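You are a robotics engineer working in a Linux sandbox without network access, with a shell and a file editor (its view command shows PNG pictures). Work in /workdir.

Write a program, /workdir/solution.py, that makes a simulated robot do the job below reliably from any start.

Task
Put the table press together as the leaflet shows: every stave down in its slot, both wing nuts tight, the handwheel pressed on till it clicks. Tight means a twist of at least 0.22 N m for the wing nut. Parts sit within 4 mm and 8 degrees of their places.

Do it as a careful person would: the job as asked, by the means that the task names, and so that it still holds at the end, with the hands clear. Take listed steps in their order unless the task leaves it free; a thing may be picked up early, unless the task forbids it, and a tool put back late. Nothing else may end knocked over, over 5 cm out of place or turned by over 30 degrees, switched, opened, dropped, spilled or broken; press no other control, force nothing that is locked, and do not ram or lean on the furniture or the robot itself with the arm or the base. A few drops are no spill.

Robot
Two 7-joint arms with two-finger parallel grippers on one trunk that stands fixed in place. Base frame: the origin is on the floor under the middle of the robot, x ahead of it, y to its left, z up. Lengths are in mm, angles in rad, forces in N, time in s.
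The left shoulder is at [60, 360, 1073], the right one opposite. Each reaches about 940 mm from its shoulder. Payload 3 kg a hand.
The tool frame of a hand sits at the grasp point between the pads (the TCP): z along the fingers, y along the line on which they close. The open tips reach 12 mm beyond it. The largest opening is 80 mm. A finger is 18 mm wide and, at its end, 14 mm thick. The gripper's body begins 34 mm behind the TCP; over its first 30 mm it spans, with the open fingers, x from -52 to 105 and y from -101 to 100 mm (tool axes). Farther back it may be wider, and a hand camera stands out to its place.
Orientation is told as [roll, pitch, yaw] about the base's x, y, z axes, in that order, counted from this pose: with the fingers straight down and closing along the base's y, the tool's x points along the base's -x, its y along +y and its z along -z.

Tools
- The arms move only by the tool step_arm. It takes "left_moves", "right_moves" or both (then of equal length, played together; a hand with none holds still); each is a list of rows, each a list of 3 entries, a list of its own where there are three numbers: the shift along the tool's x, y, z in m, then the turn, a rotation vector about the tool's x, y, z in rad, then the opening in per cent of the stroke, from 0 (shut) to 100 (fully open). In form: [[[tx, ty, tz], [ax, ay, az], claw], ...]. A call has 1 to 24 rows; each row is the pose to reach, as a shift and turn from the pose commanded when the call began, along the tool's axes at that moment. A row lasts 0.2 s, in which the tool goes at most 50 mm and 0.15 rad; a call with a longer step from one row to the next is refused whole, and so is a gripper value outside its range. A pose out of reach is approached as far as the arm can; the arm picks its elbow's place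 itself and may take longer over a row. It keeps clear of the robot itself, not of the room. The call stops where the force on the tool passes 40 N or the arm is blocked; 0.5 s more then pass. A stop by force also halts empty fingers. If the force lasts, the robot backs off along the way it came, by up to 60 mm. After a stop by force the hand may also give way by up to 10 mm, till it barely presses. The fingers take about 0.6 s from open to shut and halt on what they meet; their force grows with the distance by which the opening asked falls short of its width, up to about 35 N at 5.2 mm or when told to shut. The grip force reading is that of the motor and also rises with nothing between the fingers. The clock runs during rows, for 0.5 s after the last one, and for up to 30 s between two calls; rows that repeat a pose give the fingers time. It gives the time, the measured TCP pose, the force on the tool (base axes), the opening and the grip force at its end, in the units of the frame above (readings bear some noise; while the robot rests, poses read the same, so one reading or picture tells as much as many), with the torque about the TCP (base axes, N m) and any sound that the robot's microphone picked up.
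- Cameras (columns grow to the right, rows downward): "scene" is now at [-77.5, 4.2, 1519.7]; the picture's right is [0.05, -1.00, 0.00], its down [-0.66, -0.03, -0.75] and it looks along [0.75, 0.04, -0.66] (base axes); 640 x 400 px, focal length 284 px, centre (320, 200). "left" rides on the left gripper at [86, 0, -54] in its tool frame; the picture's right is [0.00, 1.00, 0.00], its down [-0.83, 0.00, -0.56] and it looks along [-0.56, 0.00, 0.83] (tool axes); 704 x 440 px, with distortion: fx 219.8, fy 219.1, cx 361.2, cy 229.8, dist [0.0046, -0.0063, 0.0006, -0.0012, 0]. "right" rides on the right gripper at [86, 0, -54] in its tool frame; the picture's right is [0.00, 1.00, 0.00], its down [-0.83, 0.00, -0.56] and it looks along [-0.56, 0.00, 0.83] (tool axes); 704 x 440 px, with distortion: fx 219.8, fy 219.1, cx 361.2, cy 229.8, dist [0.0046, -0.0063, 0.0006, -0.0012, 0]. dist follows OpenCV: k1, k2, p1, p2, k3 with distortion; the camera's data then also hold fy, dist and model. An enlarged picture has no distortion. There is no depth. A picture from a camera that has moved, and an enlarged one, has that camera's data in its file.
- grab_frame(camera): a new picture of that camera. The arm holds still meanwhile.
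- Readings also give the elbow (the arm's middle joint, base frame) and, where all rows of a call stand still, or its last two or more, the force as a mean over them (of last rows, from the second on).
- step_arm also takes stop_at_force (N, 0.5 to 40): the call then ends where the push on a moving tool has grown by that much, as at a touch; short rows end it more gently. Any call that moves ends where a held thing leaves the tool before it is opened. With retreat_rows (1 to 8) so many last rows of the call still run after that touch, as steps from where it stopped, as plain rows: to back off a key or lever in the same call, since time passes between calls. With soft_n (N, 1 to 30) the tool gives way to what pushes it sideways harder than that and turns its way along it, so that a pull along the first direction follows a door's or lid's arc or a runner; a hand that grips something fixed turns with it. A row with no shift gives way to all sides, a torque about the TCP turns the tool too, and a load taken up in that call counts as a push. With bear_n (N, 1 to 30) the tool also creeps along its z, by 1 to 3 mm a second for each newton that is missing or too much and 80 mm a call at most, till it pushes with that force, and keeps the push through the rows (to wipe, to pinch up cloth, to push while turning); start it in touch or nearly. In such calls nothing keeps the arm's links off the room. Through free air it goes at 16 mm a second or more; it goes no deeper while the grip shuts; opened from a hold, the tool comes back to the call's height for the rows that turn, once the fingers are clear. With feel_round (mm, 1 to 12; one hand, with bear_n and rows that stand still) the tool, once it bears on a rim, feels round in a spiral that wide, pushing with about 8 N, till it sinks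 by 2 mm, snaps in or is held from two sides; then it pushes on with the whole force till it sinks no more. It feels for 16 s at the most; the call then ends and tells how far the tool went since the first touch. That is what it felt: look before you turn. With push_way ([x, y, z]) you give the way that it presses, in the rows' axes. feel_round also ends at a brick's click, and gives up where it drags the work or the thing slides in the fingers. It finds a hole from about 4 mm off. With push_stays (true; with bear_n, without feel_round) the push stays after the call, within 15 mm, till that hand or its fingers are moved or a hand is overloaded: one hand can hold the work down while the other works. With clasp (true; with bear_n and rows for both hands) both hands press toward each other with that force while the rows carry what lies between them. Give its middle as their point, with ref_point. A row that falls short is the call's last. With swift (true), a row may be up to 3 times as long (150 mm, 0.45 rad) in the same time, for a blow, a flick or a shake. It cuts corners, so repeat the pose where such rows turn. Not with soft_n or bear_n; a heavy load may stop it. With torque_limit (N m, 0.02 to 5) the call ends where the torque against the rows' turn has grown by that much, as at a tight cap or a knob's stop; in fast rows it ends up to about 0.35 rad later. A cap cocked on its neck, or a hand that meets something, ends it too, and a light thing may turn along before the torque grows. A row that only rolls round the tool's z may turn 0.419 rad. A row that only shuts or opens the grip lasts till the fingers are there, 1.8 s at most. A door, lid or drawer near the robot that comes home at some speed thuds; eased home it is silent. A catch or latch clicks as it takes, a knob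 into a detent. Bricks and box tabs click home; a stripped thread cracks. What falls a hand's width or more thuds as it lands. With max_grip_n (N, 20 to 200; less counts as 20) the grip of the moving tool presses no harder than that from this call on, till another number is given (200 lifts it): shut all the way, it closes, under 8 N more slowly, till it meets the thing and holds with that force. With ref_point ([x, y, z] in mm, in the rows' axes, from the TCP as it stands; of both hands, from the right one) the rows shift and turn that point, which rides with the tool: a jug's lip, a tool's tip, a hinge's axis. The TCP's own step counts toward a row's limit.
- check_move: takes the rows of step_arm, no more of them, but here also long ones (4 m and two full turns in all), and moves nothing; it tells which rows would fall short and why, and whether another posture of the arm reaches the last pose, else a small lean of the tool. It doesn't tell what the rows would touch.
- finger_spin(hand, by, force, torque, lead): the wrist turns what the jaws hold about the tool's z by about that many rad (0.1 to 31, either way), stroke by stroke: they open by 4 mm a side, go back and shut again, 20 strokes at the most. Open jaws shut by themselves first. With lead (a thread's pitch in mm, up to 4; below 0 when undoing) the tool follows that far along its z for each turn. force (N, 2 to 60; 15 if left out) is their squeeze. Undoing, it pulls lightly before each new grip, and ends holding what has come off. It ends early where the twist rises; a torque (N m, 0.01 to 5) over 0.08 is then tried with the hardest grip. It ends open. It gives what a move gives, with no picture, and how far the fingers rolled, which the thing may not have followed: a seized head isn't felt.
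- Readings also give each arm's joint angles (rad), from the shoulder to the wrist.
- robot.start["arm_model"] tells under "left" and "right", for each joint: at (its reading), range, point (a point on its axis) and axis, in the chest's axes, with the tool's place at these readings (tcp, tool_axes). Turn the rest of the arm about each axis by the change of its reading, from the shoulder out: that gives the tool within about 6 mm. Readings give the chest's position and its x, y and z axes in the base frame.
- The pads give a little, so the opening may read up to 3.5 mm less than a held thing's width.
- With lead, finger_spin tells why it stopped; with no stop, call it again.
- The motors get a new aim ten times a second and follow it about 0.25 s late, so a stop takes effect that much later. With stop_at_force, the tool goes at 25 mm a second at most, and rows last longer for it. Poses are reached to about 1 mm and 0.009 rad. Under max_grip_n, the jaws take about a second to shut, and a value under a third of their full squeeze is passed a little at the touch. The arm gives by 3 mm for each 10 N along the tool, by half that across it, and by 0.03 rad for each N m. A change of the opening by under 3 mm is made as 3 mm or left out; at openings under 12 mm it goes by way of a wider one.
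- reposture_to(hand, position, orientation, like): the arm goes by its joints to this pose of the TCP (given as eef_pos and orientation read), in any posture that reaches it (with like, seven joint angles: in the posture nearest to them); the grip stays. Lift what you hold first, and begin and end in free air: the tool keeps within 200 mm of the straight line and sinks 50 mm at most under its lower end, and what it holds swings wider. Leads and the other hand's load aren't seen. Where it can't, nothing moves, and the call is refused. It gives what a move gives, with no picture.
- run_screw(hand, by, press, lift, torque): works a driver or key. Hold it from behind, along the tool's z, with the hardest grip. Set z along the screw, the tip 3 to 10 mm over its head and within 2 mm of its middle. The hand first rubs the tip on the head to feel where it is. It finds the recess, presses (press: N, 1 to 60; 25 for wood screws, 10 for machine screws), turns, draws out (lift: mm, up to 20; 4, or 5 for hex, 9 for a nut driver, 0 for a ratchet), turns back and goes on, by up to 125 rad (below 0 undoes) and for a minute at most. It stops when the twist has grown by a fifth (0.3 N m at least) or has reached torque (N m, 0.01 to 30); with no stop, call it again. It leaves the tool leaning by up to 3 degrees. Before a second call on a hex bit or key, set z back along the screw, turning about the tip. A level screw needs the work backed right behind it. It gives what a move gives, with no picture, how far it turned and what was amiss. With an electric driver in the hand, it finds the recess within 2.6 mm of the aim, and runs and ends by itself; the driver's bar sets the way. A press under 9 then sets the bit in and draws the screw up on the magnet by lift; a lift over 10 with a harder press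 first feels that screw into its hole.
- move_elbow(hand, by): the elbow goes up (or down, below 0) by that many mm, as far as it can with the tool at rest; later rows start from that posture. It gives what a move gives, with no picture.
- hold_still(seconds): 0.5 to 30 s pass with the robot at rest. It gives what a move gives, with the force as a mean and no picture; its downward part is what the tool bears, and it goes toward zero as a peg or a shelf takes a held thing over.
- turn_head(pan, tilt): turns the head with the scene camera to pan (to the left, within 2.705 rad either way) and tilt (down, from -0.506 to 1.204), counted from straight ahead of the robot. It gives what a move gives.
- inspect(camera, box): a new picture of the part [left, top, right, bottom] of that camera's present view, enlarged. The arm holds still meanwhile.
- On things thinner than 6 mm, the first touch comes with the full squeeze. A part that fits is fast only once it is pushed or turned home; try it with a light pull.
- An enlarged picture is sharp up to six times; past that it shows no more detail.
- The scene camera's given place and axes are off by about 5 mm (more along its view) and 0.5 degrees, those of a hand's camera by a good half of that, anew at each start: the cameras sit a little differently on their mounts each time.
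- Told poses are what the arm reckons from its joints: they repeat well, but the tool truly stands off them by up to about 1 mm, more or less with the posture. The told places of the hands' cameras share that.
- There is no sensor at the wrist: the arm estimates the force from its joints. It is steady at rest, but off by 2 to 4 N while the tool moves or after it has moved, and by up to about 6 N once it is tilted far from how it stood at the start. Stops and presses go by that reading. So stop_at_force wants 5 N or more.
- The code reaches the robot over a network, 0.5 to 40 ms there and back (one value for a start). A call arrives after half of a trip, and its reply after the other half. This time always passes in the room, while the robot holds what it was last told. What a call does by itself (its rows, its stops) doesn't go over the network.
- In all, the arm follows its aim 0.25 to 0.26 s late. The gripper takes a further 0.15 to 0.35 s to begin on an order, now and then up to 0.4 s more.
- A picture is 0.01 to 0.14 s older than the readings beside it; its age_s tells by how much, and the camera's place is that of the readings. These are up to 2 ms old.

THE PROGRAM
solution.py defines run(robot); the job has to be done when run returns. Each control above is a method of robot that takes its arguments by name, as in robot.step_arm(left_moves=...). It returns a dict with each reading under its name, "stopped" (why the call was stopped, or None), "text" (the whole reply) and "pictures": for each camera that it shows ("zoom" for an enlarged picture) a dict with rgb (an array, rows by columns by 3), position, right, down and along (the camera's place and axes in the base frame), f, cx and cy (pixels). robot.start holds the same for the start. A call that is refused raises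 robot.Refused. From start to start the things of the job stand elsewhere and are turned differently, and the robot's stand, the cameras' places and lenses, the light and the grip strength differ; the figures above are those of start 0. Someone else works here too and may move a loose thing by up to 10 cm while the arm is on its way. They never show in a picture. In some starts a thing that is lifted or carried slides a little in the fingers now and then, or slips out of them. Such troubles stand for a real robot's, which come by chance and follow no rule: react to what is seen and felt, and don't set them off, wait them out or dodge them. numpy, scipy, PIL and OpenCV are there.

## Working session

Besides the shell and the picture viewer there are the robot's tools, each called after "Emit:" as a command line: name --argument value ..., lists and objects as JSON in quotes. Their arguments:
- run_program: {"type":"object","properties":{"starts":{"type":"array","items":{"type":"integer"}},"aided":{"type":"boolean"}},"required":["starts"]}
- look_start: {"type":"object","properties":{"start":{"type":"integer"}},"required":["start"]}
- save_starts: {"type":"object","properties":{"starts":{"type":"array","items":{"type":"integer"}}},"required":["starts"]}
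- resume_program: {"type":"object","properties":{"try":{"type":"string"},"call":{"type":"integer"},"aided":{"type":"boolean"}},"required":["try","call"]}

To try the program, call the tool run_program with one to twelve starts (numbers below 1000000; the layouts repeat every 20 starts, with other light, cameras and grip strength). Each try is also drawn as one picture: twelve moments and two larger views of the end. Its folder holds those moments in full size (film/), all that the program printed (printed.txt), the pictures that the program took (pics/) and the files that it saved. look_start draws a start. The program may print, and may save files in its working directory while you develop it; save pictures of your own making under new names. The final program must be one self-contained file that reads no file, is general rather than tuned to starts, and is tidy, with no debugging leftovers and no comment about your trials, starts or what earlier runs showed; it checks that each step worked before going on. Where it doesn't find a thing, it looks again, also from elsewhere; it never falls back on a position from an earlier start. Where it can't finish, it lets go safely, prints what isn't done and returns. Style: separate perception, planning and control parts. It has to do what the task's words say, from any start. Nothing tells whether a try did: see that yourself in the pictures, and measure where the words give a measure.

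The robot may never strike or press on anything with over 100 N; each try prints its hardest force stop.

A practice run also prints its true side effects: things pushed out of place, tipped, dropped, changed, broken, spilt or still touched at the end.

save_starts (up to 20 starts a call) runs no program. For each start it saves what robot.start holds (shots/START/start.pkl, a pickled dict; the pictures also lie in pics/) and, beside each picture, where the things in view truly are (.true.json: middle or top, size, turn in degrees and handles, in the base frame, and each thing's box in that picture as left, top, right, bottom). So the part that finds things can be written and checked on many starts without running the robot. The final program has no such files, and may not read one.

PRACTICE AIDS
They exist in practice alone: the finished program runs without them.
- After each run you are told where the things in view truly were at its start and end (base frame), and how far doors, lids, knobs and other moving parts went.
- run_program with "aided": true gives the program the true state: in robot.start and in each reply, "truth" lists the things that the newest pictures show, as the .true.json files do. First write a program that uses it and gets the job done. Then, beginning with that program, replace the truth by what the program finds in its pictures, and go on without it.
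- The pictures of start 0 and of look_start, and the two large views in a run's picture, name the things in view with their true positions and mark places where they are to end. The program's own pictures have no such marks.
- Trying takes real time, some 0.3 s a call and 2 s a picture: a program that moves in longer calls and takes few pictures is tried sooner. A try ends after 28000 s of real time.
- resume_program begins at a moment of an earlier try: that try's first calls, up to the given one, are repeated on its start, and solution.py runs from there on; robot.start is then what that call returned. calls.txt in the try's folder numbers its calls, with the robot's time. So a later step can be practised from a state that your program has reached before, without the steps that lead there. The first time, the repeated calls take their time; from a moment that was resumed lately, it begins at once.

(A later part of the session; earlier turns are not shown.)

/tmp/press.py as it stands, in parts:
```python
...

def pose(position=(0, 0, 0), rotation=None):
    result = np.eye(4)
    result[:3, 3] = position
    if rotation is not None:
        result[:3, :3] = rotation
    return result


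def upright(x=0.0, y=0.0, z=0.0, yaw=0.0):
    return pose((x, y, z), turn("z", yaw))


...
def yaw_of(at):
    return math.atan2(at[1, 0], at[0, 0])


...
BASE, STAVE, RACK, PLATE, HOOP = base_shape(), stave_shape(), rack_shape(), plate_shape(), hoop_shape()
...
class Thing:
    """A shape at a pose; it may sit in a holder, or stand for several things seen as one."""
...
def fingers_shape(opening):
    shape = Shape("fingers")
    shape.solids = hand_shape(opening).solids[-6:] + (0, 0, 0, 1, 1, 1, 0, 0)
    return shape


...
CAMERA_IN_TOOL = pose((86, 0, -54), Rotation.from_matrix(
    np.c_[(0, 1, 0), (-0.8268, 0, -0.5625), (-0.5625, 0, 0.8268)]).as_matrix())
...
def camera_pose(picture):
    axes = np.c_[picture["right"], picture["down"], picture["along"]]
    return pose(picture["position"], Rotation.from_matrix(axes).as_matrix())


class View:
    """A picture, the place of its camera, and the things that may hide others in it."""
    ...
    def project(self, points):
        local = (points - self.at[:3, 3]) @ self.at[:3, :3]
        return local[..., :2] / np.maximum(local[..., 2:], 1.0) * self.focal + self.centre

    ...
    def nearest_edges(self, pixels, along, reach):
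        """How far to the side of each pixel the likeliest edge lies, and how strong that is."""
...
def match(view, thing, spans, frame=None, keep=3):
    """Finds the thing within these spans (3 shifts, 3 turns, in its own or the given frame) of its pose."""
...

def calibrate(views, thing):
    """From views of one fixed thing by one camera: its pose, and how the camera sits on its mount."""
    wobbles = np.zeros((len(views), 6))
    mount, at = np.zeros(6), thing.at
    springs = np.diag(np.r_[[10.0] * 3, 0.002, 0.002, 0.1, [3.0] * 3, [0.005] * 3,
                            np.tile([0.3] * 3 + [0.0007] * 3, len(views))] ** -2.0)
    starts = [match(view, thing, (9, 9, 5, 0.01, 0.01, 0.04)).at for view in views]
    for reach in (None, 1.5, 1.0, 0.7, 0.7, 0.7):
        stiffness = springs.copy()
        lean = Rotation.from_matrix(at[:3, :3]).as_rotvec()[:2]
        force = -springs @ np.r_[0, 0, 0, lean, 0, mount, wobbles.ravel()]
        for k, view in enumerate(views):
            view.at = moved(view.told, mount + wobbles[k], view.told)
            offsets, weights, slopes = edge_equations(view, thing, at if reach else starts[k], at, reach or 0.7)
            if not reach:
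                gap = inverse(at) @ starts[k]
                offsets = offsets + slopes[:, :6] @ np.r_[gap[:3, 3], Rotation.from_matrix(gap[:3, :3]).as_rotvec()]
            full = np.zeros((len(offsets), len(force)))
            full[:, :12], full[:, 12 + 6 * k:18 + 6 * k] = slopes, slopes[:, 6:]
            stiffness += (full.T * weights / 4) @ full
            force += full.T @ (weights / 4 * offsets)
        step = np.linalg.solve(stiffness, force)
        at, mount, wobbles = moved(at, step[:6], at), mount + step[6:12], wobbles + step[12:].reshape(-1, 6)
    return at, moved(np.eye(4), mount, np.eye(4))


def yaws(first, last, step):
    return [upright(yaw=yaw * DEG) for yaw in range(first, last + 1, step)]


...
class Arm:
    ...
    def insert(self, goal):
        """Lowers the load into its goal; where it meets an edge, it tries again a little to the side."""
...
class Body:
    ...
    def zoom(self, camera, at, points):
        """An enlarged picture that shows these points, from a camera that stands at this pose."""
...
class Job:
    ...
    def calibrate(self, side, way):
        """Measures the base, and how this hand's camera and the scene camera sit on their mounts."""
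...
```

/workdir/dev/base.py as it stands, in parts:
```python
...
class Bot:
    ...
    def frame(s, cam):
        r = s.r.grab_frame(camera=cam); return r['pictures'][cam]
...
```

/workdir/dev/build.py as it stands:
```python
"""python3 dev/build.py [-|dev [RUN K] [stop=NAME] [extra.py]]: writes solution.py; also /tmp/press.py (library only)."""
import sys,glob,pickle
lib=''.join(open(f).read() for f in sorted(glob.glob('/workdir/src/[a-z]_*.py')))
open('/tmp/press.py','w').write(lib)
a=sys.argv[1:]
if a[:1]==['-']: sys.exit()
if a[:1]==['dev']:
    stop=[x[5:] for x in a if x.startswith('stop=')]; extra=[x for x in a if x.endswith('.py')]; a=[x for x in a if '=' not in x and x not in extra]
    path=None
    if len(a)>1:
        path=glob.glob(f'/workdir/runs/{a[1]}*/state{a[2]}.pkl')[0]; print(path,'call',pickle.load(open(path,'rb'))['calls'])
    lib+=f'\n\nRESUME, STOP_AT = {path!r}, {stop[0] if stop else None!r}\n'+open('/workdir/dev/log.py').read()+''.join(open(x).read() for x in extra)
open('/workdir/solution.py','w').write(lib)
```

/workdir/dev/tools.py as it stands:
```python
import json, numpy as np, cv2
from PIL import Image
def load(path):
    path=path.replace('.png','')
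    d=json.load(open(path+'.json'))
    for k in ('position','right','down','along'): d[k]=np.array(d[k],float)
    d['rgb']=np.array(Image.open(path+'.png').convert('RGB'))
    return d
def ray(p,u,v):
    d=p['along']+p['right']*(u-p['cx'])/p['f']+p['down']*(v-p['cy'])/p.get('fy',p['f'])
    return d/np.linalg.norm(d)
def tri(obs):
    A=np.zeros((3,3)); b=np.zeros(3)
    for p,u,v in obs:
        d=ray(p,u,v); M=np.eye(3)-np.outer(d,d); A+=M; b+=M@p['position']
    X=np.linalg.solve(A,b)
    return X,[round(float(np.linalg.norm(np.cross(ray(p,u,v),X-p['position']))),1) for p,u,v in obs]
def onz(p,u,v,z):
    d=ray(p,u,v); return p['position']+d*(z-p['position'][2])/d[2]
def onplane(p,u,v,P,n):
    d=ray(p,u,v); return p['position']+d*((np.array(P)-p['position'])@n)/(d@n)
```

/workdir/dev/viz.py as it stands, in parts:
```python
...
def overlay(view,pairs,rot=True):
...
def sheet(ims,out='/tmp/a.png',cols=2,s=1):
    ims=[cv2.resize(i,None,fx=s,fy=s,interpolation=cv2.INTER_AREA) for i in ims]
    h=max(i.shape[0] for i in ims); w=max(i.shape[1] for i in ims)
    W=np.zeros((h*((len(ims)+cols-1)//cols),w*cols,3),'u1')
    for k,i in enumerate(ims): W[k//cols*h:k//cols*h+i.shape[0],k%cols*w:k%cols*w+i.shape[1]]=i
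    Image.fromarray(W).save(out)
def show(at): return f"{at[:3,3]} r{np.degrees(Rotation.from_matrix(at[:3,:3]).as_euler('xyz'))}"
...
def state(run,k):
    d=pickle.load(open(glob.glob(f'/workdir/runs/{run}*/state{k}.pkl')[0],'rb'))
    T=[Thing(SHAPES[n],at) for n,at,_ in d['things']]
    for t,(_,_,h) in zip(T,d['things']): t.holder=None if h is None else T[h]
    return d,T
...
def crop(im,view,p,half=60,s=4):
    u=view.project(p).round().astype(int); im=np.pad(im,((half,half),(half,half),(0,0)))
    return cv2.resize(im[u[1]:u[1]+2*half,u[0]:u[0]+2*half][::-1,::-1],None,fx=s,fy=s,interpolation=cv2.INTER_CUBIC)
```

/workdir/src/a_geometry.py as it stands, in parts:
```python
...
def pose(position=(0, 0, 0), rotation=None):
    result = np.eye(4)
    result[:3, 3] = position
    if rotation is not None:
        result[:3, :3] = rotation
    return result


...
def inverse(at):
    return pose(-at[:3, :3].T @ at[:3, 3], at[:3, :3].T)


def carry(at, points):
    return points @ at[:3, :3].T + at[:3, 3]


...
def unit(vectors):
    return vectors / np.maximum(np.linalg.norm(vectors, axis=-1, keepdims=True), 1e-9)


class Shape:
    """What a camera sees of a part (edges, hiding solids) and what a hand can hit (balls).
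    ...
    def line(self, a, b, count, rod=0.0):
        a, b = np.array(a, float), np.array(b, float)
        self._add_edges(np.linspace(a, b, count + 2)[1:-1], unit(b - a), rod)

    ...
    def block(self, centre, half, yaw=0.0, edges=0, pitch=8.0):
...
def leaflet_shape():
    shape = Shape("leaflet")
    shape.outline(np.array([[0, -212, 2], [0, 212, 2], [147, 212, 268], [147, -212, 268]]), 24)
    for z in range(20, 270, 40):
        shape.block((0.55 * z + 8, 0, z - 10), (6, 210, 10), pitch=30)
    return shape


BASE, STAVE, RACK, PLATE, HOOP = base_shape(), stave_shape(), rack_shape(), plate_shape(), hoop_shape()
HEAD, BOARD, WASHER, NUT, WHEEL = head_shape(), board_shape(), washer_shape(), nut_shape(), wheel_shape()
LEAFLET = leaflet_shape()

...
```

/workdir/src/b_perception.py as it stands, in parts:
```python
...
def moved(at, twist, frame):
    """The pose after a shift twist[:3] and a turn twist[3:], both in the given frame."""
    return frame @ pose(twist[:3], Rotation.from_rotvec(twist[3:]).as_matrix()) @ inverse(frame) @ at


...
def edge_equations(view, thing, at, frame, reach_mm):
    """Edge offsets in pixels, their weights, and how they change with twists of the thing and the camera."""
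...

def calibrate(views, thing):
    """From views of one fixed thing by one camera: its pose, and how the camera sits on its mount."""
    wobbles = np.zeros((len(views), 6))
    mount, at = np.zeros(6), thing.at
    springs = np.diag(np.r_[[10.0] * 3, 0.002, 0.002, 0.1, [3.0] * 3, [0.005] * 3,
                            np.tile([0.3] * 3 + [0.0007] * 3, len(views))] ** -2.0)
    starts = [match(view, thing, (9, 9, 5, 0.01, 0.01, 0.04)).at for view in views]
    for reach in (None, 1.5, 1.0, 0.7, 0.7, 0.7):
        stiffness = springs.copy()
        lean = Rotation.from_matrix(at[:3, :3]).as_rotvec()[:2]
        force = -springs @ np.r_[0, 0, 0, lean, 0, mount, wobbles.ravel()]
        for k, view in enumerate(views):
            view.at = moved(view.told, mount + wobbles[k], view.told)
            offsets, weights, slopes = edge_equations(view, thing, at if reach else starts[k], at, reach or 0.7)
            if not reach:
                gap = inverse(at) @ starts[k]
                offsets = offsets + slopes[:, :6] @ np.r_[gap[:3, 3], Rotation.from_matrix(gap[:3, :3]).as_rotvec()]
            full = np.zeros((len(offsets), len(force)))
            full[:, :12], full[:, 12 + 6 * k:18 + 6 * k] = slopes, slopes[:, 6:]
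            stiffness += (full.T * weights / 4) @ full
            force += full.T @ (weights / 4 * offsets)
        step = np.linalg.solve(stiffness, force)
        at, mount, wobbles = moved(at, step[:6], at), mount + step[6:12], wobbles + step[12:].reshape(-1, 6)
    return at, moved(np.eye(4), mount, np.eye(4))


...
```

```bash
cd /workdir && for s in 2 4; do echo "--- $s"; grep -E "held|===|plan|calib|sink" runs/026_start$s/printed.txt | cut -c1-150 | sed -e "s/'foot_top_z.*//" | head -62; done
```

```text
--- 2
[15] calib [789.6  51.  742. ]r[ 0.   0.  -0.1] [ 1.8 -3.9 -4.6]r[ 0.  0. -0.]
[30] calib [790.6  50.  741.3]r[ 0. -0.  0.] [ 1.9  0.2 -1.2]r[-0.1  0.1 -0. ]
[36] === 0 the strainer plate clock=60.3 real=124
[36] plan left strainer plate at [767.6 514.9] tilt 5 lean 0 cost 6 1s
[48]   held strainer plate d[-0.   0.5 -0.2]r[-0.1  0.1 -0. ] s=0.95 n=71 TRUE-est [-0.7  0.2 -4.9] {'yaw': 104.0, 'tilt': 0, 
[50]   held strainer plate d[-0.   0.2  0.3]r[0. 0. 0.] s=0.90 n=71 TRUE-est [-0.7 -0.1 -4.8] {'yaw': 105.0, 'tilt': 0, 
[53]   sink False [1.3 0.2 0.5]
[58] === 1 the stave at 0 degrees clock=86.4 real=150
[58] plan left stave at [598.9 250.3] tilt 10 lean 12 cost 23 2s
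[70]   held stave d[ 0.6  0.5 -0.5]r[ 0.1  0.  -0. ] s=0.99 n=43 TRUE-est [-0.7  1.5 -0.4] {'yaw': -180.0, 'tilt': 12, 
[72]   held stave d[ 0.7  0.7 -0.6]r[0.3 0.2 0. ] s=0.93 n=44 TRUE-est [-0.7  1.  -0.2] {'yaw': -180.0, 'tilt': 12, 
[75]   sink False [ 0.6 -0.4 -0.8]
[81] === 2 the stave at 30 degrees clock=113.5 real=183
[81] plan left stave at [600.1 296. ] tilt 5 lean 27 cost 31 3s
[93]   held stave d[ 0.1  0.4 -0.1]r[ 0.2 -0.  -0. ] s=0.88 n=43 TRUE-est [-1.   0.9 -0.2] {'yaw': -150.0, 'tilt': 27, 
[95]   held stave d[ 0.1  0.4 -0.9]r[ 0.1  0.1 -0. ] s=0.97 n=41 TRUE-est [-1.2  1.3 -0.1] {'yaw': -150.0, 'tilt': 27, 
[98]   sink False [ 1.4  0.8 -0.7]
[104] === 3 the stave at -30 degrees clock=142.9 real=213
[104] plan left stave at [601.6 342. ] tilt 0 lean 27 cost 25 4s
[116]   held stave d[ 0.4  0.7 -1. ]r[ 0.2 -0.2 -0. ] s=0.93 n=43 TRUE-est [-0.3  1.5 -0.2] {'yaw': 150.0, 'tilt': 27, 
[118]   held stave d[-0.   0.5 -0. ]r[ 0.2  0.  -0. ] s=0.84 n=34 TRUE-est [ 0.3  0.8 -0.5] {'yaw': 150.0, 'tilt': 27, 
[121]   sink False [ 1.1 -0.9 -0.2]
[127] === 4 the stave at 60 degrees clock=174.2 real=245
[127] plan left stave at [602.9 388. ] tilt 5 lean 0 cost 10 0s
[139]   held stave d[0.1 0.4 0.1]r[ 0.1  0.  -0. ] s=0.90 n=43 TRUE-est [-0.9  0.2 -0.5] {'yaw': -120.0, 'tilt': 0, 
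[141]   held stave d[0.1 0.3 0.1]r[ 0.1 -0.  -0. ] s=0.98 n=42 TRUE-est [-0.3 -0.1 -0.7] {'yaw': -120.0, 'tilt': 0, 
[144]   sink False [-0.1  0.  -0.2]
[149] === 5 the stave at -60 degrees clock=200.1 real=272
[149] plan left stave at [645.2 248.6] tilt 5 lean 27 cost 26 3s
[161]   held stave d[ 0.  -0.3  0. ]r[-0.1  0.   0. ] s=0.93 n=42 TRUE-est [-0.5  0.2 -0.9] {'yaw': -60.0, 'tilt': 27, 
[163]   held stave d[ 0.5 -0.3  1.5]r[-0.1 -3.6 -0. ] s=0.91 n=43 TRUE-est [ 2.7  0.6 -2.1] {'yaw': -60.0, 'tilt': 27, 
[166]   sink False [0.5 0.3 1.5]
[172] === 6 the stave at -90 degrees clock=228.4 real=302
[172] plan left stave at [646.  294.7] tilt 60 lean 0 cost 32 6s
[184]   held stave d[ 1.8  0.2 -0.8]r[ 0.  -0.3 -0. ] s=0.98 n=34 TRUE-est [-1.3 -0.2 -0.4] {'yaw': -90.0, 'tilt': 0, 
[186]   held stave d[ 0.1 -0.   0. ]r[-0. -0.  0.] s=0.87 n=34 TRUE-est [ 0.5  0.5 -1.9] {'yaw': -90.0, 'tilt': 0, 
[189]   sink False [-0.5 -0.3  0.9]
[194] === 7 the stave at 90 degrees clock=260.7 real=335
[194] plan left stave at [647.  340.4] tilt 60 lean 0 cost 32 7s
[206]   held stave d[-0.5  0.  -8.4]r[0.  1.8 0.1] s=0.98 n=37 TRUE-est [-0.4 -0.  -1.7] {'yaw': -91.0, 'tilt': 0, 
[208]   held stave d[-2.2  0.1 -8.1]r[-0.   3.5 -0. ] s=0.99 n=37 TRUE-est [-0.8 -0.2 -1.8] {'yaw': -90.0, 'tilt': 1, 
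[211]   sink True [ 0.2  0.8 18.9]
[214]   sink True [ 1.  -0.2 18.7]
[217]   sink False [-0.3 -0.2  1.8]
[222] === 8 the stave at 120 degrees clock=300.0 real=372
[222] plan left stave at [648.1 386.5] tilt 0 lean 0 cost 7 0s
[234]   held stave d[ 1.   0.2 -1.1]r[-0.  -0.1 -0. ] s=0.95 n=42 TRUE-est [ 1.   0.6 -0.1] {'yaw': 120.0, 'tilt': 0, 
[236]   held stave d[-0.5  0.  -0.6]r[ 0.   0.2 -0. ] s=0.97 n=27 TRUE-est [-0.   0.2 -1. ] {'yaw': 120.0, 'tilt': 0, 
[239]   sink False [ 0.3  0.5 -0.4]
[244] === 9 the stave at -120 degrees clock=326.3 real=397
[244] plan left stave at [691.  247.7] tilt 5 lean 0 cost 11 1s
[256]   held stave d[ 0.3 -0.1  0.3]r[ 0.2 -1.3  0. ] s=0.95 n=43 TRUE-est [-0.3 -0.4 -1.7] {'yaw': -120.0, 'tilt': 0, 
[258]   held stave d[-2.6 -0.3  0.2]r[-0.   0.9  0. ] s=0.91 n=28 TRUE-est [-1.3  0.8 -0.8] {'yaw': -120.0, 'tilt': 0, 
[261]   sink True [ 0.2 -0.2 18.3]
[264]   sink True [ 1.2 -0.3 18. ]
[267]   sink True [-1.  -0.  18.1]
[270]   sink True [-0.3  1.1 18.3]
[273]   sink True [-0.  -0.4 18.1]
[276]   sink True [ 1.4  0.6 18.2]
[279]   sink True [-0.9 -1.2 18.2]
[282]   sink True [ 0.9 -0.1 18.3]
[285]   sink True [-0.9  1.2 18.2]
--- 4
[15] calib [790.5  99.8 736.8]r[0.1 0.  0.1] [-3.  -1.2 -2.2]r[-0.1 -0.3 -0.1]
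[31] calib [790.6 100.4 743.6]r[ 0.  -0.  -0.1] [1.7 2.7 4.4]r[-0.1  0.2  0.1]
[36] === 0 the strainer plate clock=60.7 real=121
[36] plan left strainer plate at [896.9 489. ] tilt 25 lean 0 cost 11 RELAY [636.  199.  743.6]r[  0.   0. -15.] 2s
[48]   held strainer plate d[ 0.7  0.1 -0.4]r[ 0.2 -0.1  0.1] s=0.94 n=73 TRUE-est [-0.2 -1.1 -7.8] {'yaw': 104.0, 'tilt': 0, 
[50]   held strainer plate d[-0.2  0.1  0.1]r[ 0.  -0.1  0. ] s=0.88 n=73 TRUE-est [ 0.2 -1.1 -7.2] {'yaw': 104.0, 'tilt': 0, 
[53]   sink False [ 0.8 -0.1 -0.9]
[55] plan left strainer plate at [636.8 198.9] tilt 0 lean 0 cost 5 0s
[67]   held strainer plate d[ 0.7 -0.  -0.1]r[0.1 0.2 0. ] s=0.90 n=69 TRUE-est [-0.2  0.2 -7. ] {'yaw': 59.0, 'tilt': 0, 
[69]   held strainer plate d[0.1 0.2 0.4]r[0.1 0.  0. ] s=0.95 n=69 TRUE-est [ 0.3 -0.5 -7. ] {'yaw': 59.0, 'tilt': 0, 
[72]   sink False [0.4 0.4 0.4]
[77] === 1 the stave at 0 degrees clock=107.3 real=169
[77] plan left stave at [614.  341.3] tilt 10 lean 12 cost 20 2s
[89]   held stave d[ 1.4 -0.5  0.2]r[-0.2  0.1 -0. ] s=0.99 n=41 TRUE-est [ 0.2 -0.1 -2.8] {'yaw': -180.0, 'tilt': 12, 
[91]   held stave d[ 1.6 -0.2 -0.3]r[-0.1  0.2 -0. ] s=0.98 n=41 TRUE-est [-0.6  0.3 -2.7] {'yaw': 180.0, 'tilt': 12, 
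[94]   sink False [ 0.5 -0.5 -1.1]
[100] === 2 the stave at 30 degrees clock=135.4 real=201
[100] plan left stave at [610.6 386.9] tilt 5 lean 27 cost 30 2s
[112]   held stave d[ 0.   0.1 -0. ]r[ 0.1  0.  -0. ] s=0.89 n=41 TRUE-est [ 0.9 -0.2 -3.3] {'yaw': -150.0, 'tilt': 27, 
[114]   held stave d[ 1.7  0.5 -1. ]r[ 0.2  0.1 -0. ] s=0.99 n=39 TRUE-est [-1.1  1.2 -2.4] {'yaw': -150.0, 'tilt': 27, 
[117]   sink False [ 0.8 -0.   0.3]
[123] === 3 the stave at -30 degrees clock=165.0 real=229
[123] plan left stave at [607.7 432.9] tilt 0 lean 18 cost 24 3s
[135]   held stave d[ 2.3  0.3 -1. ]r[ 0.1  0.1 -0. ] s=1.00 n=39 TRUE-est [ 0.9  0.  -3. ] {'yaw': 150.0, 'tilt': 18, 
[137]   held stave d[-1.2  0.6  0.3]r[ 0.2  1.  -0. ] s=0.94 n=30 TRUE-est [-0.8 -2.  -3.9] {'yaw': 150.0, 'tilt': 18, 
[140]   sink True [0.9 0.  4.4]
[143]   sink True [ 1.  -0.1  4.4]
[146]   sink True [-0.8 -0.2  4.4]
[149]   sink False [ 0.5  1.4 -0.8]
[155] === 4 the stave at 60 degrees clock=205.6 real=272
[155] plan left stave at [604.6 479. ] tilt 5 lean 0 cost 8 0s
[167]   held stave d[ 1.3 -0.2  0.5]r[-0.1  0.2 -0. ] s=0.92 n=41 TRUE-est [-1.2 -0.5 -3.1] {'yaw': -120.0, 'tilt': 0, 
[169]   held stave d[ 1.3 -0.4  0.7]r[-0.2  0.3 -0. ] s=1.00 n=41 TRUE-est [-0.8 -0.6 -2.8] {'yaw': -120.0, 'tilt': 0, 
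[172]   sink False [-0.  -0.3 -0. ]
[177] === 5 the stave at -60 degrees clock=233.1 real=299
[177] plan left stave at [658.6 344.3] tilt 5 lean 12 cost 23 4s
[189]   held stave d[ 0.6  0.2 -1.9]r[-0.   0.1 -0. ] s=0.99 n=41 TRUE-est [-1.2 -1.3 -2.7] {'yaw': -60.0, 'tilt': 12, 
[191]   held stave d[ 0.7  0.2 -1.9]r[0.1 0.7 0. ] s=0.89 n=42 TRUE-est [-1.4 -1.7 -2.5] {'yaw': -60.0, 'tilt': 12, 
[194]   sink False [ 0.9 -0.3 -1.9]
[200] === 6 the stave at -90 degrees clock=260.7 real=329
[200] plan left stave at [656.3 390.2] tilt 60 lean 0 cost 32 5s
[212]   held stave d[ 0.1 -0.5 -2.3]r[-0.2  0.9 -0.2] s=0.97 n=33 TRUE-est [ 1.7  0.3 -2.6] {'yaw': -90.0, 'tilt': 1, 
[214]   held stave d[-0.4  0.3 -1.8]r[0.1 1.6 0.1] s=0.96 n=34 TRUE-est [ 1.3 -0.  -3.2] {'yaw': -90.0, 'tilt': 0, 
[217]   sink True [ 0.5 -0.1 18.7]
[220]   sink True [ 1.6  0.5 18.8]
[223]   sink False [-1.8 -0.3  1.4]
[228] === 7 the stave at 90 degrees clock=298.6 real=366
[228] plan left stave at [651.1 435.7] tilt 60 lean 0 cost 32 5s
[240]   held stave d[0.8 0.7 0.1]r[0.2 0.6 0.2] s=1.00 n=34 TRUE-est [ 1.4 -0.7 -2.8] {'yaw': -90.0, 'tilt': 0, 
[242]   held stave d[0.2 0.6 0.5]r[ 0.2 -0.2  0.2] s=1.00 n=33 TRUE-est [ 2.4 -0.8 -3.1] {'yaw': -90.0, 'tilt': 0, 
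[245]   sink True [-0.1  0.2 18.4]
[248]   sink True [ 1.   0.  18.4]
[251]   sink True [-1.   0.4 18.2]
[254]   sink True [ 0.9  0.2 18.3]
[257]   sink True [-0.6 -0.7 18.5]
[260]   sink True [ 1.1  1.4 18.4]
[263]   sink True [-1.2 -1.1 18.6]
[266]   sink True [ 0.6 -0.5 18.8]
[269]   sink True [-0.5  1.1 18.6]
[272]   sink True [ 2.9  0.2 18.6]
[275]   sink True [-3.8  0.1  0.9]
```

```bash
cd /workdir && ls runs/026_start4/pics | head -30 | tr '\n' ' '; cat > /tmp/t9.py <<'E'
import sys; sys.path.insert(0,'/workdir/dev')
from viz import *
ims=[]
for n,c in ((4,'left'),(2,'right')):
    p=load(f'/workdir/shots/{n}/pics/000_{c}.png'); v=View(p,np.eye(4),[]); tool=v.told@inverse(CAMERA_IN_TOOL)
    for y in (45,-45):
        im=crop(p['rgb'],v,carry(tool,np.array([0,y,-2.])),50,6); ims.append(im)
sheet(ims,cols=2)
E
python3 /tmp/t9.py
```

```text
000_left.json 000_left.png 000_right.json 000_right.png 000_scene.json 000_scene.png 003_zoom.json 003_zoom.png 004_zoom.json 004_zoom.png 005_zoom.json 005_zoom.png 006_zoom.json 006_zoom.png 010_zoom.json 010_zoom.png 014_zoom.json 014_zoom.png 017_zoom.json 017_zoom.png 021_zoom.json 021_zoom.png 022_zoom.json 022_zoom.png 023_zoom.json 023_zoom.png 029_zoom.json 029_zoom.png 033_zoom.json 033_zoom.png 
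```

View /tmp/a.png

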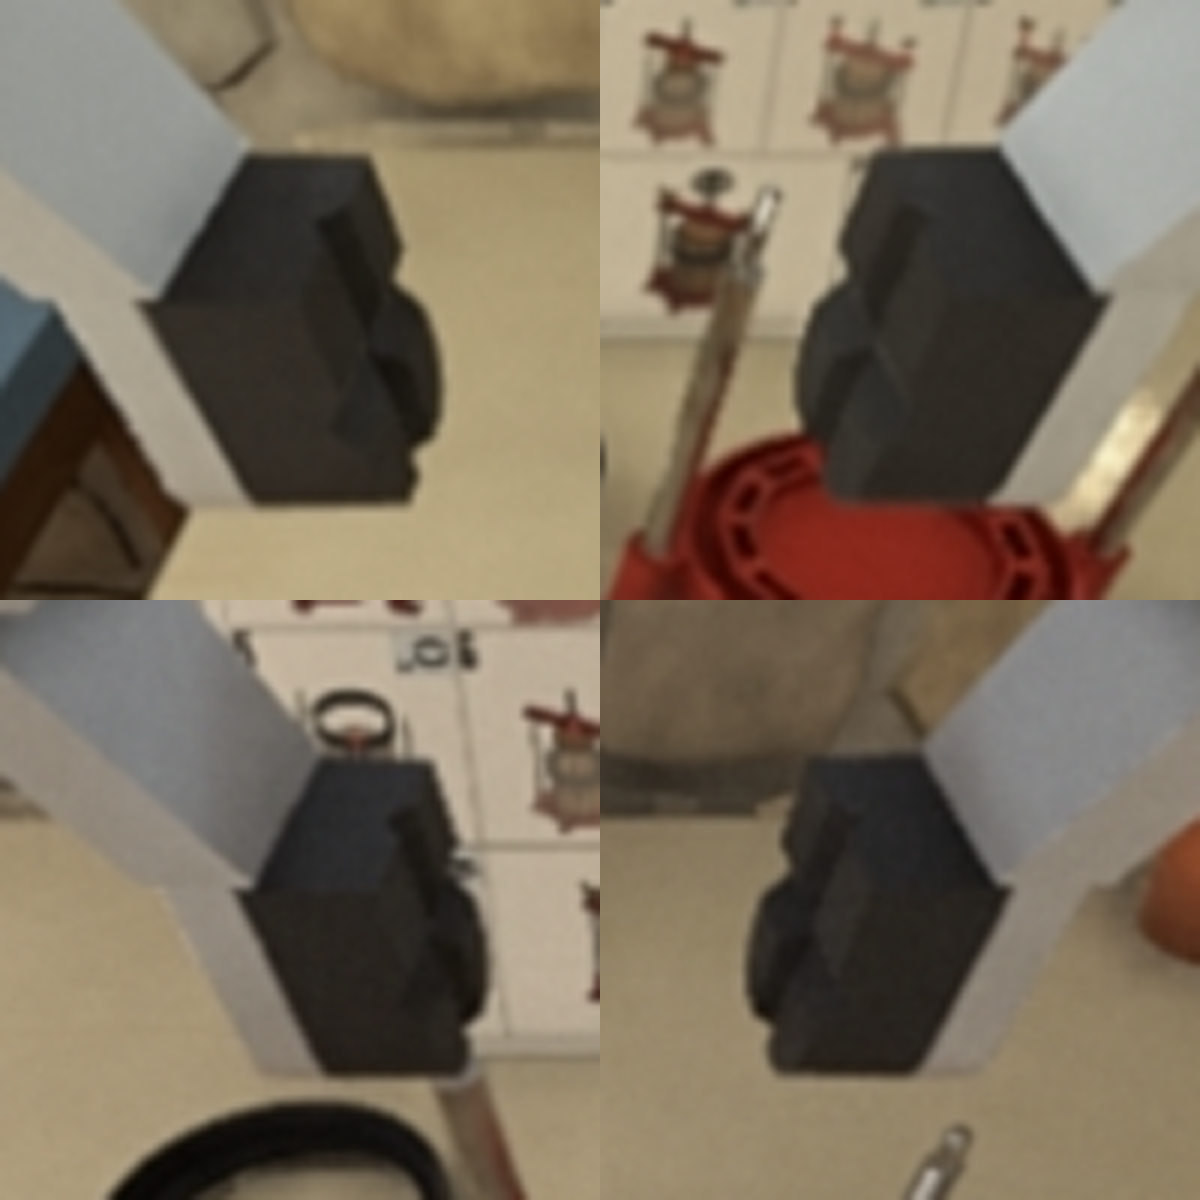

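```bash
cd /workdir && python3 dev/build.py - && ls runs/018_start1/pics | tr '\n' ' ' && cat > /tmp/t10.py <<'E'
import sys; sys.path.insert(0,'/workdir/dev')
from viz import *
import press
TRUE={1:(790,50),2:(790,50),3:(790,0),4:(790,100),5:(840,0),6:(790,-100)}
out={}
for n in TRUE:
    d,T=state(f'026_start{n}',0)
    fs=sorted(glob.glob(f'/workdir/runs/026_start{n}/pics/*zoom.png'))
    P=[load(f) for f in fs[:16]]
    for side,sg in (('right',-1),('left',1)):
        ps=[p for p in P if p['position'][2]<1400 and abs(np.linalg.norm(p['position']-np.array([*TRUE[n],790]))-300)<12]
        ps=ps[:3] if side=='right' else ps[3:6]
        views=[]
        for p in ps:
            tool=camera_pose(p)@inverse(CAMERA_IN_TOOL); views.append(View(p,np.eye(4),T[1:]+[Thing(fingers_shape(80),tool)]))
        th=Thing(BASE,upright(*TRUE[n],740))
        at,m=calibrate(views,th)
        # with the base fixed at its true place
        src=open('/tmp/press.py').read(); a=src.index('def calibrate(views'); b=src.index('def yaws(')
        g=dict(press.__dict__); exec(src[a:b].replace('[10.0] * 3, 0.002, 0.002, 0.1','[0.3] * 3, 0.001, 0.001, 0.001').replace('np.r_[0, 0, 0, lean, 0,','np.r_[at[:3,3]-thing.at[:3,3], lean, yaw_of(at),'),g)
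        for v in views: v.at=v.told
        at2,m2=g['calibrate'](views,th)
        out[n,side]=m2
        print(n,side,len(ps),show(at),'|',show(m),'|| fixed',show(at2),show(m2))
pickle.dump(out,open('/tmp/mounts.pkl','wb'))
E
python3 /tmp/t10.py
```

```text
000_left.json 000_left.png 000_right.json 000_right.png 000_scene.json 000_scene.png 005_zoom.json 005_zoom.png 006_zoom.json 006_zoom.png 007_zoom.json 007_zoom.png 011_zoom.json 011_zoom.png 016_zoom.json 016_zoom.png 1 right 3 [790.4   51.92 741.84] r[-0.   -0.01  0.04] | [-0.88 -1.79 -1.35] r[0.16 0.1  0.08] || fixed [790.08  50.22 739.95] r[-0.01 -0.    0.  ] [-2.36 -3.21 -0.03] r[0.17 0.08 0.11]
1 left 3 [790.89  50.86 739.41] r[-0.07 -0.01  0.01] | [ 0.43 -0.06 -2.55] r[ 0.05 -0.01 -0.  ] || fixed [790.32  50.3  740.05] r[-0.04  0.01 -0.  ] [-0.24  0.33 -3.34] r[0.09 0.01 0.02]
2 right 3 [787.2   53.93 739.87] r[-0.01  0.03  0.44] | [ 4.17 -4.47 -2.84] r[ 0.06  0.3  -0.39] || fixed [789.69  50.45 740.01] r[-0.03  0.    0.01] [ 0.9  -4.3  -2.71] r[-0.1   0.19 -0.14]
2 left 2 [790.53  50.26 740.49] r[0.02 0.01 0.04] | [ 1.9  -0.31 -0.64] r[-0.15  0.08 -0.  ] || fixed [790.2   50.11 740.04] r[-0.    0.01  0.  ] [ 1.79 -0.71 -0.45] r[-0.15  0.06  0.01]
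3 right 3 [790.45   0.65 740.65] r[-0.    0.03  0.18] | [1.54 1.01 0.15] r[-0.1  -0.01  0.01] || fixed [790.24   0.2  740.  ] r[-0.01  0.02  0.01] [1.87 0.33 0.53] r[-0.11 -0.12  0.13]
3 left 3 [791.02  -0.17 738.94] r[-0.04  0.   -0.14] | [ 2.54 -0.89 -1.2 ] r[ 0.23  0.09 -0.05] || fixed [790.38  -0.13 739.98] r[-0.01  0.02 -0.01] [ 1.88 -0.55 -2.32] r[ 0.24  0.19 -0.13]
4 right 3 [790.54  99.78 736.82] r[0.07 0.03 0.1 ] | [-3.06 -1.22 -2.26] r[-0.13 -0.34 -0.15] || fixed [790.13 100.06 739.95] r[0.02 0.01 0.  ] [-2.29  0.5  -4.8 ] r[-0.15 -0.42 -0.12]
4 left 3 [790.62 100.37 743.56] r[ 0.01 -0.02 -0.09] | [1.69 2.68 4.4 ] r[-0.06  0.21  0.08] || fixed [790.31 100.34 740.15] r[-0.02  0.01 -0.  ] [1.34 0.55 6.91] r[-0.04  0.27  0.  ]
5 right 3 [840.55   0.52 741.39] r[ 0.01 -0.01  0.08] | [ 3.98 -1.16 -0.27] r[ 0.03  0.15 -0.04] || fixed [840.15   0.06 740.02] r[0. 0. 0.] [ 3.9  -2.26  0.56] r[0.05 0.1  0.  ]
5 left 3 [840.77   0.08 739.13] r[ 0.03 -0.04 -0.04] | [-0.43 -0.14  1.32] r[ 0.13 -0.14 -0.09] || fixed [840.18  -0.03 739.98] r[ 0.01 -0.01 -0.  ] [-0.62  0.15  0.39] r[ 0.15 -0.12 -0.13]
6 right 3 [ 791.32 -100.58  739.71] r[-0.   -0.05 -0.05] | [-1.46 -0.08 -1.22] r[ 0.06 -0.1  -0.05] || fixed [ 790.5  -100.18  740.05] r[0.01 0.01 0.  ] [-1.14 -0.05 -1.87] r[ 0.1  -0.07 -0.07]
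6 left 3 [ 790.52 -101.09  742.81] r[-0.05 -0.03  0.1 ] | [ 2.44 -1.02 -1.33] r[0.11 0.24 0.16] || fixed [ 790.16 -100.13  740.02] r[-0.01 -0.    0.  ] [ 3.34 -2.95  0.52] r[0.15 0.21 0.24]
```

```bash
cd /workdir && cat > /tmp/t11.py <<'E'
import sys; sys.path.insert(0,'/workdir/dev')
from viz import *
from scipy.optimize import least_squares
M=pickle.load(open('/tmp/mounts.pkl','rb'))
def pads(q,w=80):
    x1,x0,zt,zb,yf,yt=q; s=Shape('pads')
    for g in (1,-1):
        s.line((x1,g*(w/2+yf),zt+1),(x1,g*(w/2+yf),zb-1),8)
        s.line((x0+1,g*(w/2+yt),zt),(x1-1,g*(w/2+yt),zt),8)
        s.line((x0,g*(w/2+1.5),zt),(x0,g*(w/2+yt-1),zt),6)
        s.line((x1,g*(w/2+2.5),zb),(x1,g*(w/2+yf-1),zb),6)
    s.block((0,0,500),(1,1,1))
    return s
def undist(p):
    import json
    K=np.array([[p['f'],0,p['cx']],[0,p.get('fy',p['f']),p['cy']],[0,0,1]]); K2=K.copy(); K2[1,1]=K[0,0]
    K[:2,2]-=.5; K2[:2,2]-=.5
    return dict(p,rgb=cv2.undistort(p['rgb'],K,np.array(p['dist']),None,K2))
V={}
for (n,side),m in M.items():
    p=pickle.load(open(f'/workdir/shots/{n}/start.pkl','rb'))['pictures'][side]; 
    p=load(f'/workdir/runs/026_start{n}/pics/000_{side}.png'); j=json=__import__('json').load(open(f'/workdir/runs/026_start{n}/pics/000_{side}.json'))
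    p.update(fy=j['fy'],dist=j['dist'])
    v=View(undist(p),m,[]); V[n,side]=(v,v.told@inverse(CAMERA_IN_TOOL))
q=np.array([9,-9,-7,12,10,9.]); 
if __name__=='__main__':
  for it in range(4):
    data=[]
    for key,(v,tool) in V.items():
        th=Thing(pads(q),tool); m=match(v,th,(5,5,5,.001,.001,.001))
        pts=carry(m.at,th.shape.edges[:,:3]); ways=th.shape.edges[:,3:6]@m.at[:3,:3].T
        u=v.project(pts); al=unit(v.project(pts+ways)-u); off,st=v.nearest_edges(u,al,4); ac=np.c_[-al[:,1],al[:,0]]
        data.append((v,tool,u+ac*off[:,None],ac,np.minimum(st/3,1),m))
    def res(x):
        e=pads(x[:6]).edges[:,:3]; r=[]
        for k,(v,tool,u,ac,w,_) in enumerate(data):
            t=x[6+3*k:9+3*k]; r+=[((v.project(carry(tool,e+t))-u)*ac).sum(1)*w/.3,t/1.]
        return np.concatenate(r)
    x=least_squares(res,np.r_[q,np.zeros(3*len(data))],loss='soft_l1').x; q=x[:6]; print(q,[round(d[5].support,2) for d in data])
  print(list(V)); print(x[6:].reshape(-1,3))
  ims=[]
  for (v,tool,u,ac,w,m) in data[:3]:
    im=overlay(v,[(Thing(pads(q),m.at),m.at)],False)
    ims+=[crop(im,v,carry(tool,np.array([0,y,-2.])),45,4) for y in (45,-45)]
  sheet(ims,cols=3)
E
python3 /tmp/t11.py
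```

```text
[14.3  -1.94 -7.54  9.46  5.84  4.94] [0.82, 0.8, 0.81, 0.84, 0.83, 0.82, 0.85, 0.78, 0.77, 0.78, 0.86, 0.82]
[14.36 -2.23 -7.43  9.19  5.8   5.05] [0.9, 0.88, 0.88, 0.82, 0.79, 0.85, 0.91, 0.78, 0.78, 0.8, 0.85, 0.77]
[14.35 -2.19 -7.45  9.21  5.81  5.03] [0.9, 0.88, 0.89, 0.83, 0.81, 0.83, 0.91, 0.79, 0.79, 0.81, 0.83, 0.79]
[14.19 -2.26 -7.41  9.29  5.92  5.07] [0.9, 0.89, 0.89, 0.82, 0.82, 0.84, 0.91, 0.79, 0.79, 0.8, 0.83, 0.78]
[(1, 'right'), (1, 'left'), (2, 'right'), (2, 'left'), (3, 'right'), (3, 'left'), (4, 'right'), (4, 'left'), (5, 'right'), (5, 'left'), (6, 'right'), (6, 'left')]
[[ 0.03 -1.12  0.69]
 [ 0.73 -0.12 -0.03]
 [-0.68 -0.27 -0.14]
 [-0.12  0.07 -0.65]
 [-0.07 -0.29  0.4 ]
 [ 0.26  0.46 -0.7 ]
 [-0.06 -0.12  0.64]
 [-0.64  0.27  0.09]
 [ 0.24  0.01 -0.29]
 [ 0.    0.18 -0.16]
 [ 0.09  0.02  0.26]
 [ 0.16  0.41 -0.1 ]]
```

View /tmp/a.png

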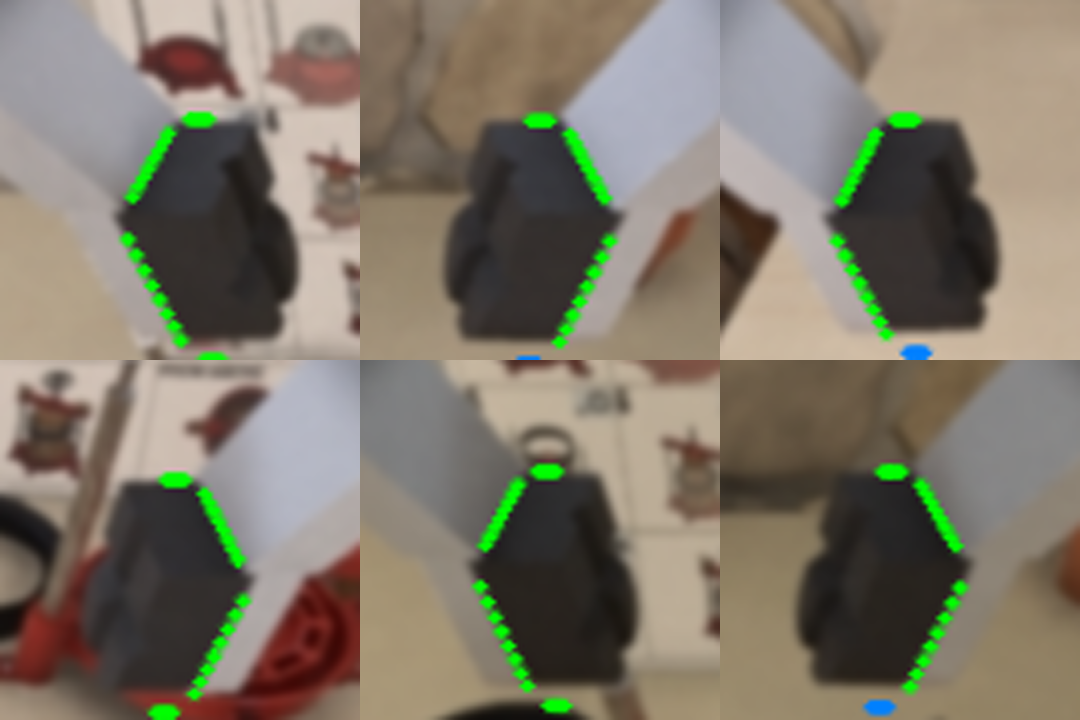

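```bash
cd /workdir && sed -i 's/q=np.array(\[9,-9,-7,12,10,9.\]);/q=np.array([9,-9,-3.9,10.5,9.3,8.6]);/; s/        return np.concatenate(r)/        return np.concatenate(r+[(x[:2]-(9,-9))*20])/' /tmp/t11.py && python3 /tmp/t11.py
```

```text
[ 8.98 -8.99 -3.84 10.83  9.31  8.56] [0.96, 1.0, 1.0, 1.0, 0.93, 1.0, 1.0, 0.99, 0.99, 0.99, 1.0, 0.96]
[ 8.98 -8.98 -3.84 10.85  9.31  8.55] [0.97, 1.0, 1.0, 1.0, 0.95, 1.0, 1.0, 1.0, 1.0, 0.99, 1.0, 0.98]
[ 8.98 -8.99 -3.84 10.84  9.31  8.55] [0.97, 1.0, 1.0, 1.0, 0.96, 1.0, 1.0, 1.0, 1.0, 0.99, 1.0, 0.98]
[ 8.98 -8.98 -3.84 10.85  9.31  8.55] [0.97, 1.0, 1.0, 1.0, 0.95, 1.0, 1.0, 1.0, 1.0, 0.99, 1.0, 0.98]
[(1, 'right'), (1, 'left'), (2, 'right'), (2, 'left'), (3, 'right'), (3, 'left'), (4, 'right'), (4, 'left'), (5, 'right'), (5, 'left'), (6, 'right'), (6, 'left')]
[[-0.13 -1.04  0.65]
 [ 0.52 -0.12  0.21]
 [-1.15 -0.36 -0.13]
 [-0.15 -0.07 -0.65]
 [-0.06 -0.46  0.43]
 [-0.04  0.33 -0.64]
 [-0.32  0.06  1.05]
 [-0.39  0.19 -0.27]
 [ 0.16 -0.28 -0.41]
 [-0.05  0.25 -0.18]
 [-0.03  0.1   0.41]
 [-0.01  0.18 -0.21]]
```

View /tmp/a.png

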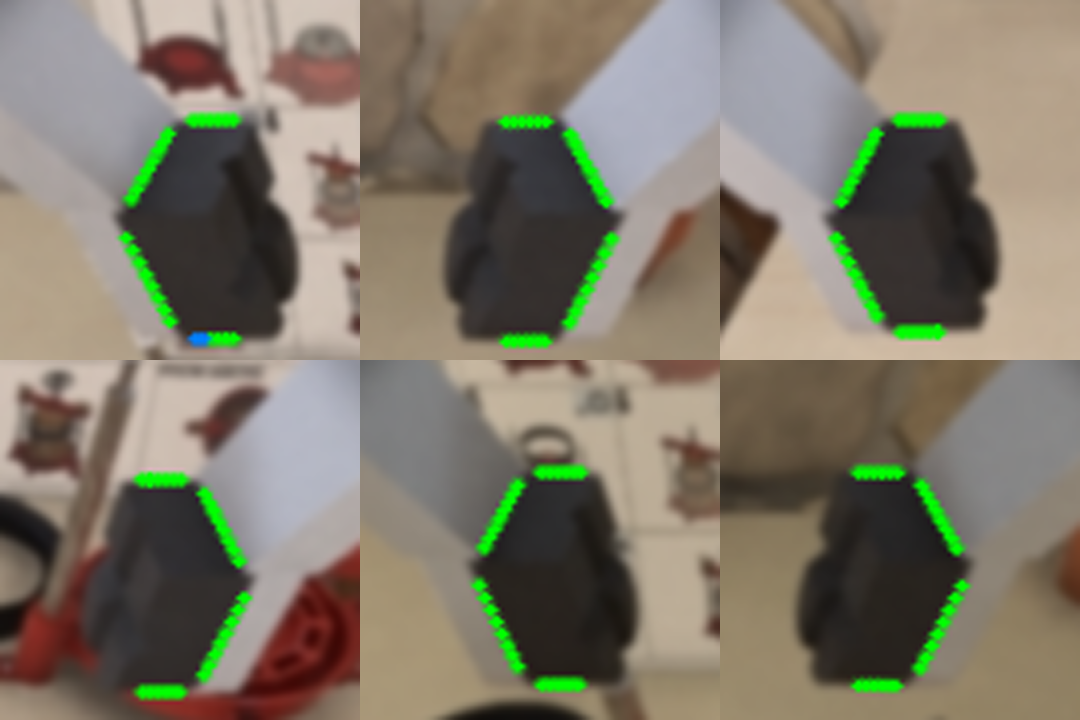

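```bash
cd /workdir && python3 - <<'E'
p='src/a_geometry.py'; s=open(p).read()
s=s.replace('''BASE, STAVE, RACK, PLATE, HOOP = base''','''def pads_shape():
    """The edges of the black pads on the wide open fingers, in the tool's frame."""
    shape = Shape("pads")
    for y in (-1, 1):
        shape.line((9, 49.3 * y, -3), (9, 49.3 * y, 10), 8)
        shape.line((-8, 48.55 * y, -3.85), (8, 48.55 * y, -3.85), 8)
        shape.line((-9, 41.5 * y, -3.85), (-9, 47.5 * y, -3.85), 6)
        shape.line((9, 42.5 * y, 10.85), (9, 48.3 * y, 10.85), 6)
        shape.block((0, 44.5 * y, 3.5), (8, 3.5, 6.5), pitch=0)
    return shape


BASE, STAVE, RACK, PLATE, HOOP = base''')
s=s.replace("LEAFLET = leaflet_shape()","LEAFLET, PADS = leaflet_shape(), pads_shape()")
open(p,'w').write(s)

p='src/b_perception.py'; s=open(p).read()
a=s.index('def calibrate(views, thing):'); b=s.index('def yaws(')
s=s[:a]+'''def calibrate(views, thing, close_up):
    """The pose of a fixed thing that a hand's camera saw in several views, and how that camera sits on its mount.

    The close-up shows the hand's own pads.  The unknowns are twists: of the thing, of the mount,
    and for each view a small one for the arm's own error.
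    """
    pads = Thing(PADS, close_up.told @ inverse(CAMERA_IN_TOOL))
    close_up.screens = []
    shift = (pads.at - match(close_up, pads, (8, 8, 8, 0.001, 0.001, 0.001)).at)[:3, 3] @ close_up.told[:3, :3]
    mount, wobbles = np.r_[shift, 0, 0, 0], np.zeros((len(views), 6))
    for view in views:
        view.at = view.told @ pose(shift)
    at = match(views[0], thing, (36, 36, 3, 0.01, 0.01, 0.06)).at
    starts = [match(view, replace(thing, at=at), (7, 7, 4, 0.01, 0.01, 0.04)).at for view in views]
    springs = np.diag(np.r_[[10.0] * 3, 0.002, 0.002, 0.1, [3.0] * 3, [0.005] * 3,
                            np.tile([0.3] * 3 + [0.0007] * 3, len(views))] ** -2.0)
    for reach in (None, 1.5, 1.0, 0.7, 0.7, 0.7):
        close_up.at = moved(close_up.told, mount, close_up.told)
        offsets, weights, slopes = edge_equations(close_up, pads, pads.at, pads.at, 0.7)
        blocks = [(offsets, weights / 4, np.pad(slopes[:, 6:], ((0, 0), (6, wobbles.size))))]
        for k, view in enumerate(views):
            view.at = moved(view.told, mount + wobbles[k], view.told)
            offsets, weights, slopes = edge_equations(view, thing, at if reach else starts[k], at, reach or 0.7)
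            if not reach:
                gap = inverse(at) @ starts[k]
                offsets = offsets + slopes[:, :6] @ np.r_[gap[:3, 3], Rotation.from_matrix(gap[:3, :3]).as_rotvec()]
            blocks.append((offsets, weights, np.c_[slopes, np.kron(np.eye(len(views))[k], slopes[:, 6:])]))
        offsets, weights, slopes = map(np.concatenate, zip(*blocks))
        strain = np.r_[0, 0, 0, Rotation.from_matrix(at[:3, :3]).as_rotvec()[:2], 0, mount, wobbles.ravel()]
        scaled = slopes.T * weights / 4
        step = np.linalg.solve(scaled @ slopes + springs, scaled @ offsets - springs @ strain)
        at, mount, wobbles = moved(at, step[:6], at), mount + step[6:12], wobbles + step[12:].reshape(-1, 6)
    return at, moved(np.eye(4), mount, np.eye(4))


'''+s[b:]
open(p,'w').write(s)
E
python3 dev/build.py - && cat > /tmp/t12.py <<'E'
exec(open('/tmp/t11.py').read().split("q=np.array([9")[0])
TRUE={1:(790,50),2:(790,50),3:(790,0),4:(790,100),5:(840,0),6:(790,-100)}
for n in TRUE:
    d,T=state(f'026_start{n}',0)
    P=[load(f) for f in sorted(glob.glob(f'/workdir/runs/026_start{n}/pics/*zoom.png'))[:16]]
    hand=[p for p in P if p['position'][2]<1400]
    k=[i for i,p in enumerate(hand) if np.linalg.norm(p['position']-hand[3]['position'])<.1][-1]+1
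    for side,ps in (('right',hand[:3]),('left',hand[k:k+3])):
        views=[View(p,np.eye(4),T[1:]+[Thing(fingers_shape(80),camera_pose(p)@inverse(CAMERA_IN_TOOL))]) for p in ps]
        v=V[n,side][0]; v.at=v.told
        at,m=calibrate(views,Thing(BASE,upright(TRUE[n][0]+8,TRUE[n][1]-7,740,.02)),v)
        print(n,side,show(at),'|',show(m),'|| fixed',show(M[n,side]))
E
python3 /tmp/t12.py
```

```text
1 right [790.26  51.42 740.57] r[ 0.01 -0.02  0.03] | [-1.31 -2.79 -0.43] r[0.15 0.09 0.1 ] || fixed [-2.36 -3.21 -0.03] r[0.17 0.08 0.11]
1 left [792.61  55.61 736.81] r[ 0.09 -0.01  2.03] | [-1.14  1.26 -0.16] r[ 0.29  1.35 -1.44] || fixed [-0.24  0.33 -3.34] r[0.09 0.01 0.02]
2 right [789.55  50.82 740.32] r[ 0.02  0.03 -0.09] | [ 1.72 -5.09 -3.31] r[-0.01  0.01  0.01] || fixed [ 0.9  -4.3  -2.71] r[-0.1   0.19 -0.14]
2 left [790.97  49.96 739.18] r[ 0.02 -0.02  0.04] | [ 2.06 -0.61  0.73] r[-0.14  0.11 -0.01] || fixed [ 1.79 -0.71 -0.45] r[-0.15  0.06  0.01]
3 right [790.48   0.6  740.12] r[-0.    0.03  0.13] | [1.73 0.68 0.57] r[-0.1  -0.05  0.04] || fixed [1.87 0.33 0.53] r[-0.11 -0.12  0.13]
3 left [791.08  -0.6  739.55] r[-0.02 -0.01  0.32] | [ 1.18 -0.86 -1.62] r[ 0.21  0.28 -0.37] || fixed [ 1.88 -0.55 -2.32] r[ 0.24  0.19 -0.13]
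4 right [790.43 100.51 740.37] r[0.07 0.03 0.09] | [-2.33  1.02 -4.98] r[-0.15 -0.35 -0.14] || fixed [-2.29  0.5  -4.8 ] r[-0.15 -0.42 -0.12]
4 left [788.47  99.16 740.62] r[-0.03  0.   -0.1 ] | [ 0.67 -0.45  5.41] r[0.02 0.16 0.09] || fixed [1.34 0.55 6.91] r[-0.04  0.27  0.  ]
5 right [840.52   0.32 739.76] r[ 0.01 -0.02  0.02] | [ 4.09 -2.32  0.98] r[ 0.02  0.1  -0.  ] || fixed [ 3.9  -2.26  0.56] r[0.05 0.1  0.  ]
5 left [840.28  -0.06 740.4 ] r[ 0.   -0.03 -0.06] | [-0.96  0.05  0.48] r[ 0.17 -0.05 -0.04] || fixed [-0.62  0.15  0.39] r[ 0.15 -0.12 -0.13]
6 right [ 791.26 -100.47  740.37] r[-0.   -0.06 -0.06] | [-1.3   0.28 -1.78] r[ 0.06 -0.1  -0.04] || fixed [-1.14 -0.05 -1.87] r[ 0.1  -0.07 -0.07]
6 left [ 790.18 -100.58  739.84] r[-0.03 -0.01  0.1 ] | [ 2.97 -3.06  0.67] r[0.13 0.23 0.14] || fixed [ 3.34 -2.95  0.52] r[0.15 0.21 0.24]
```

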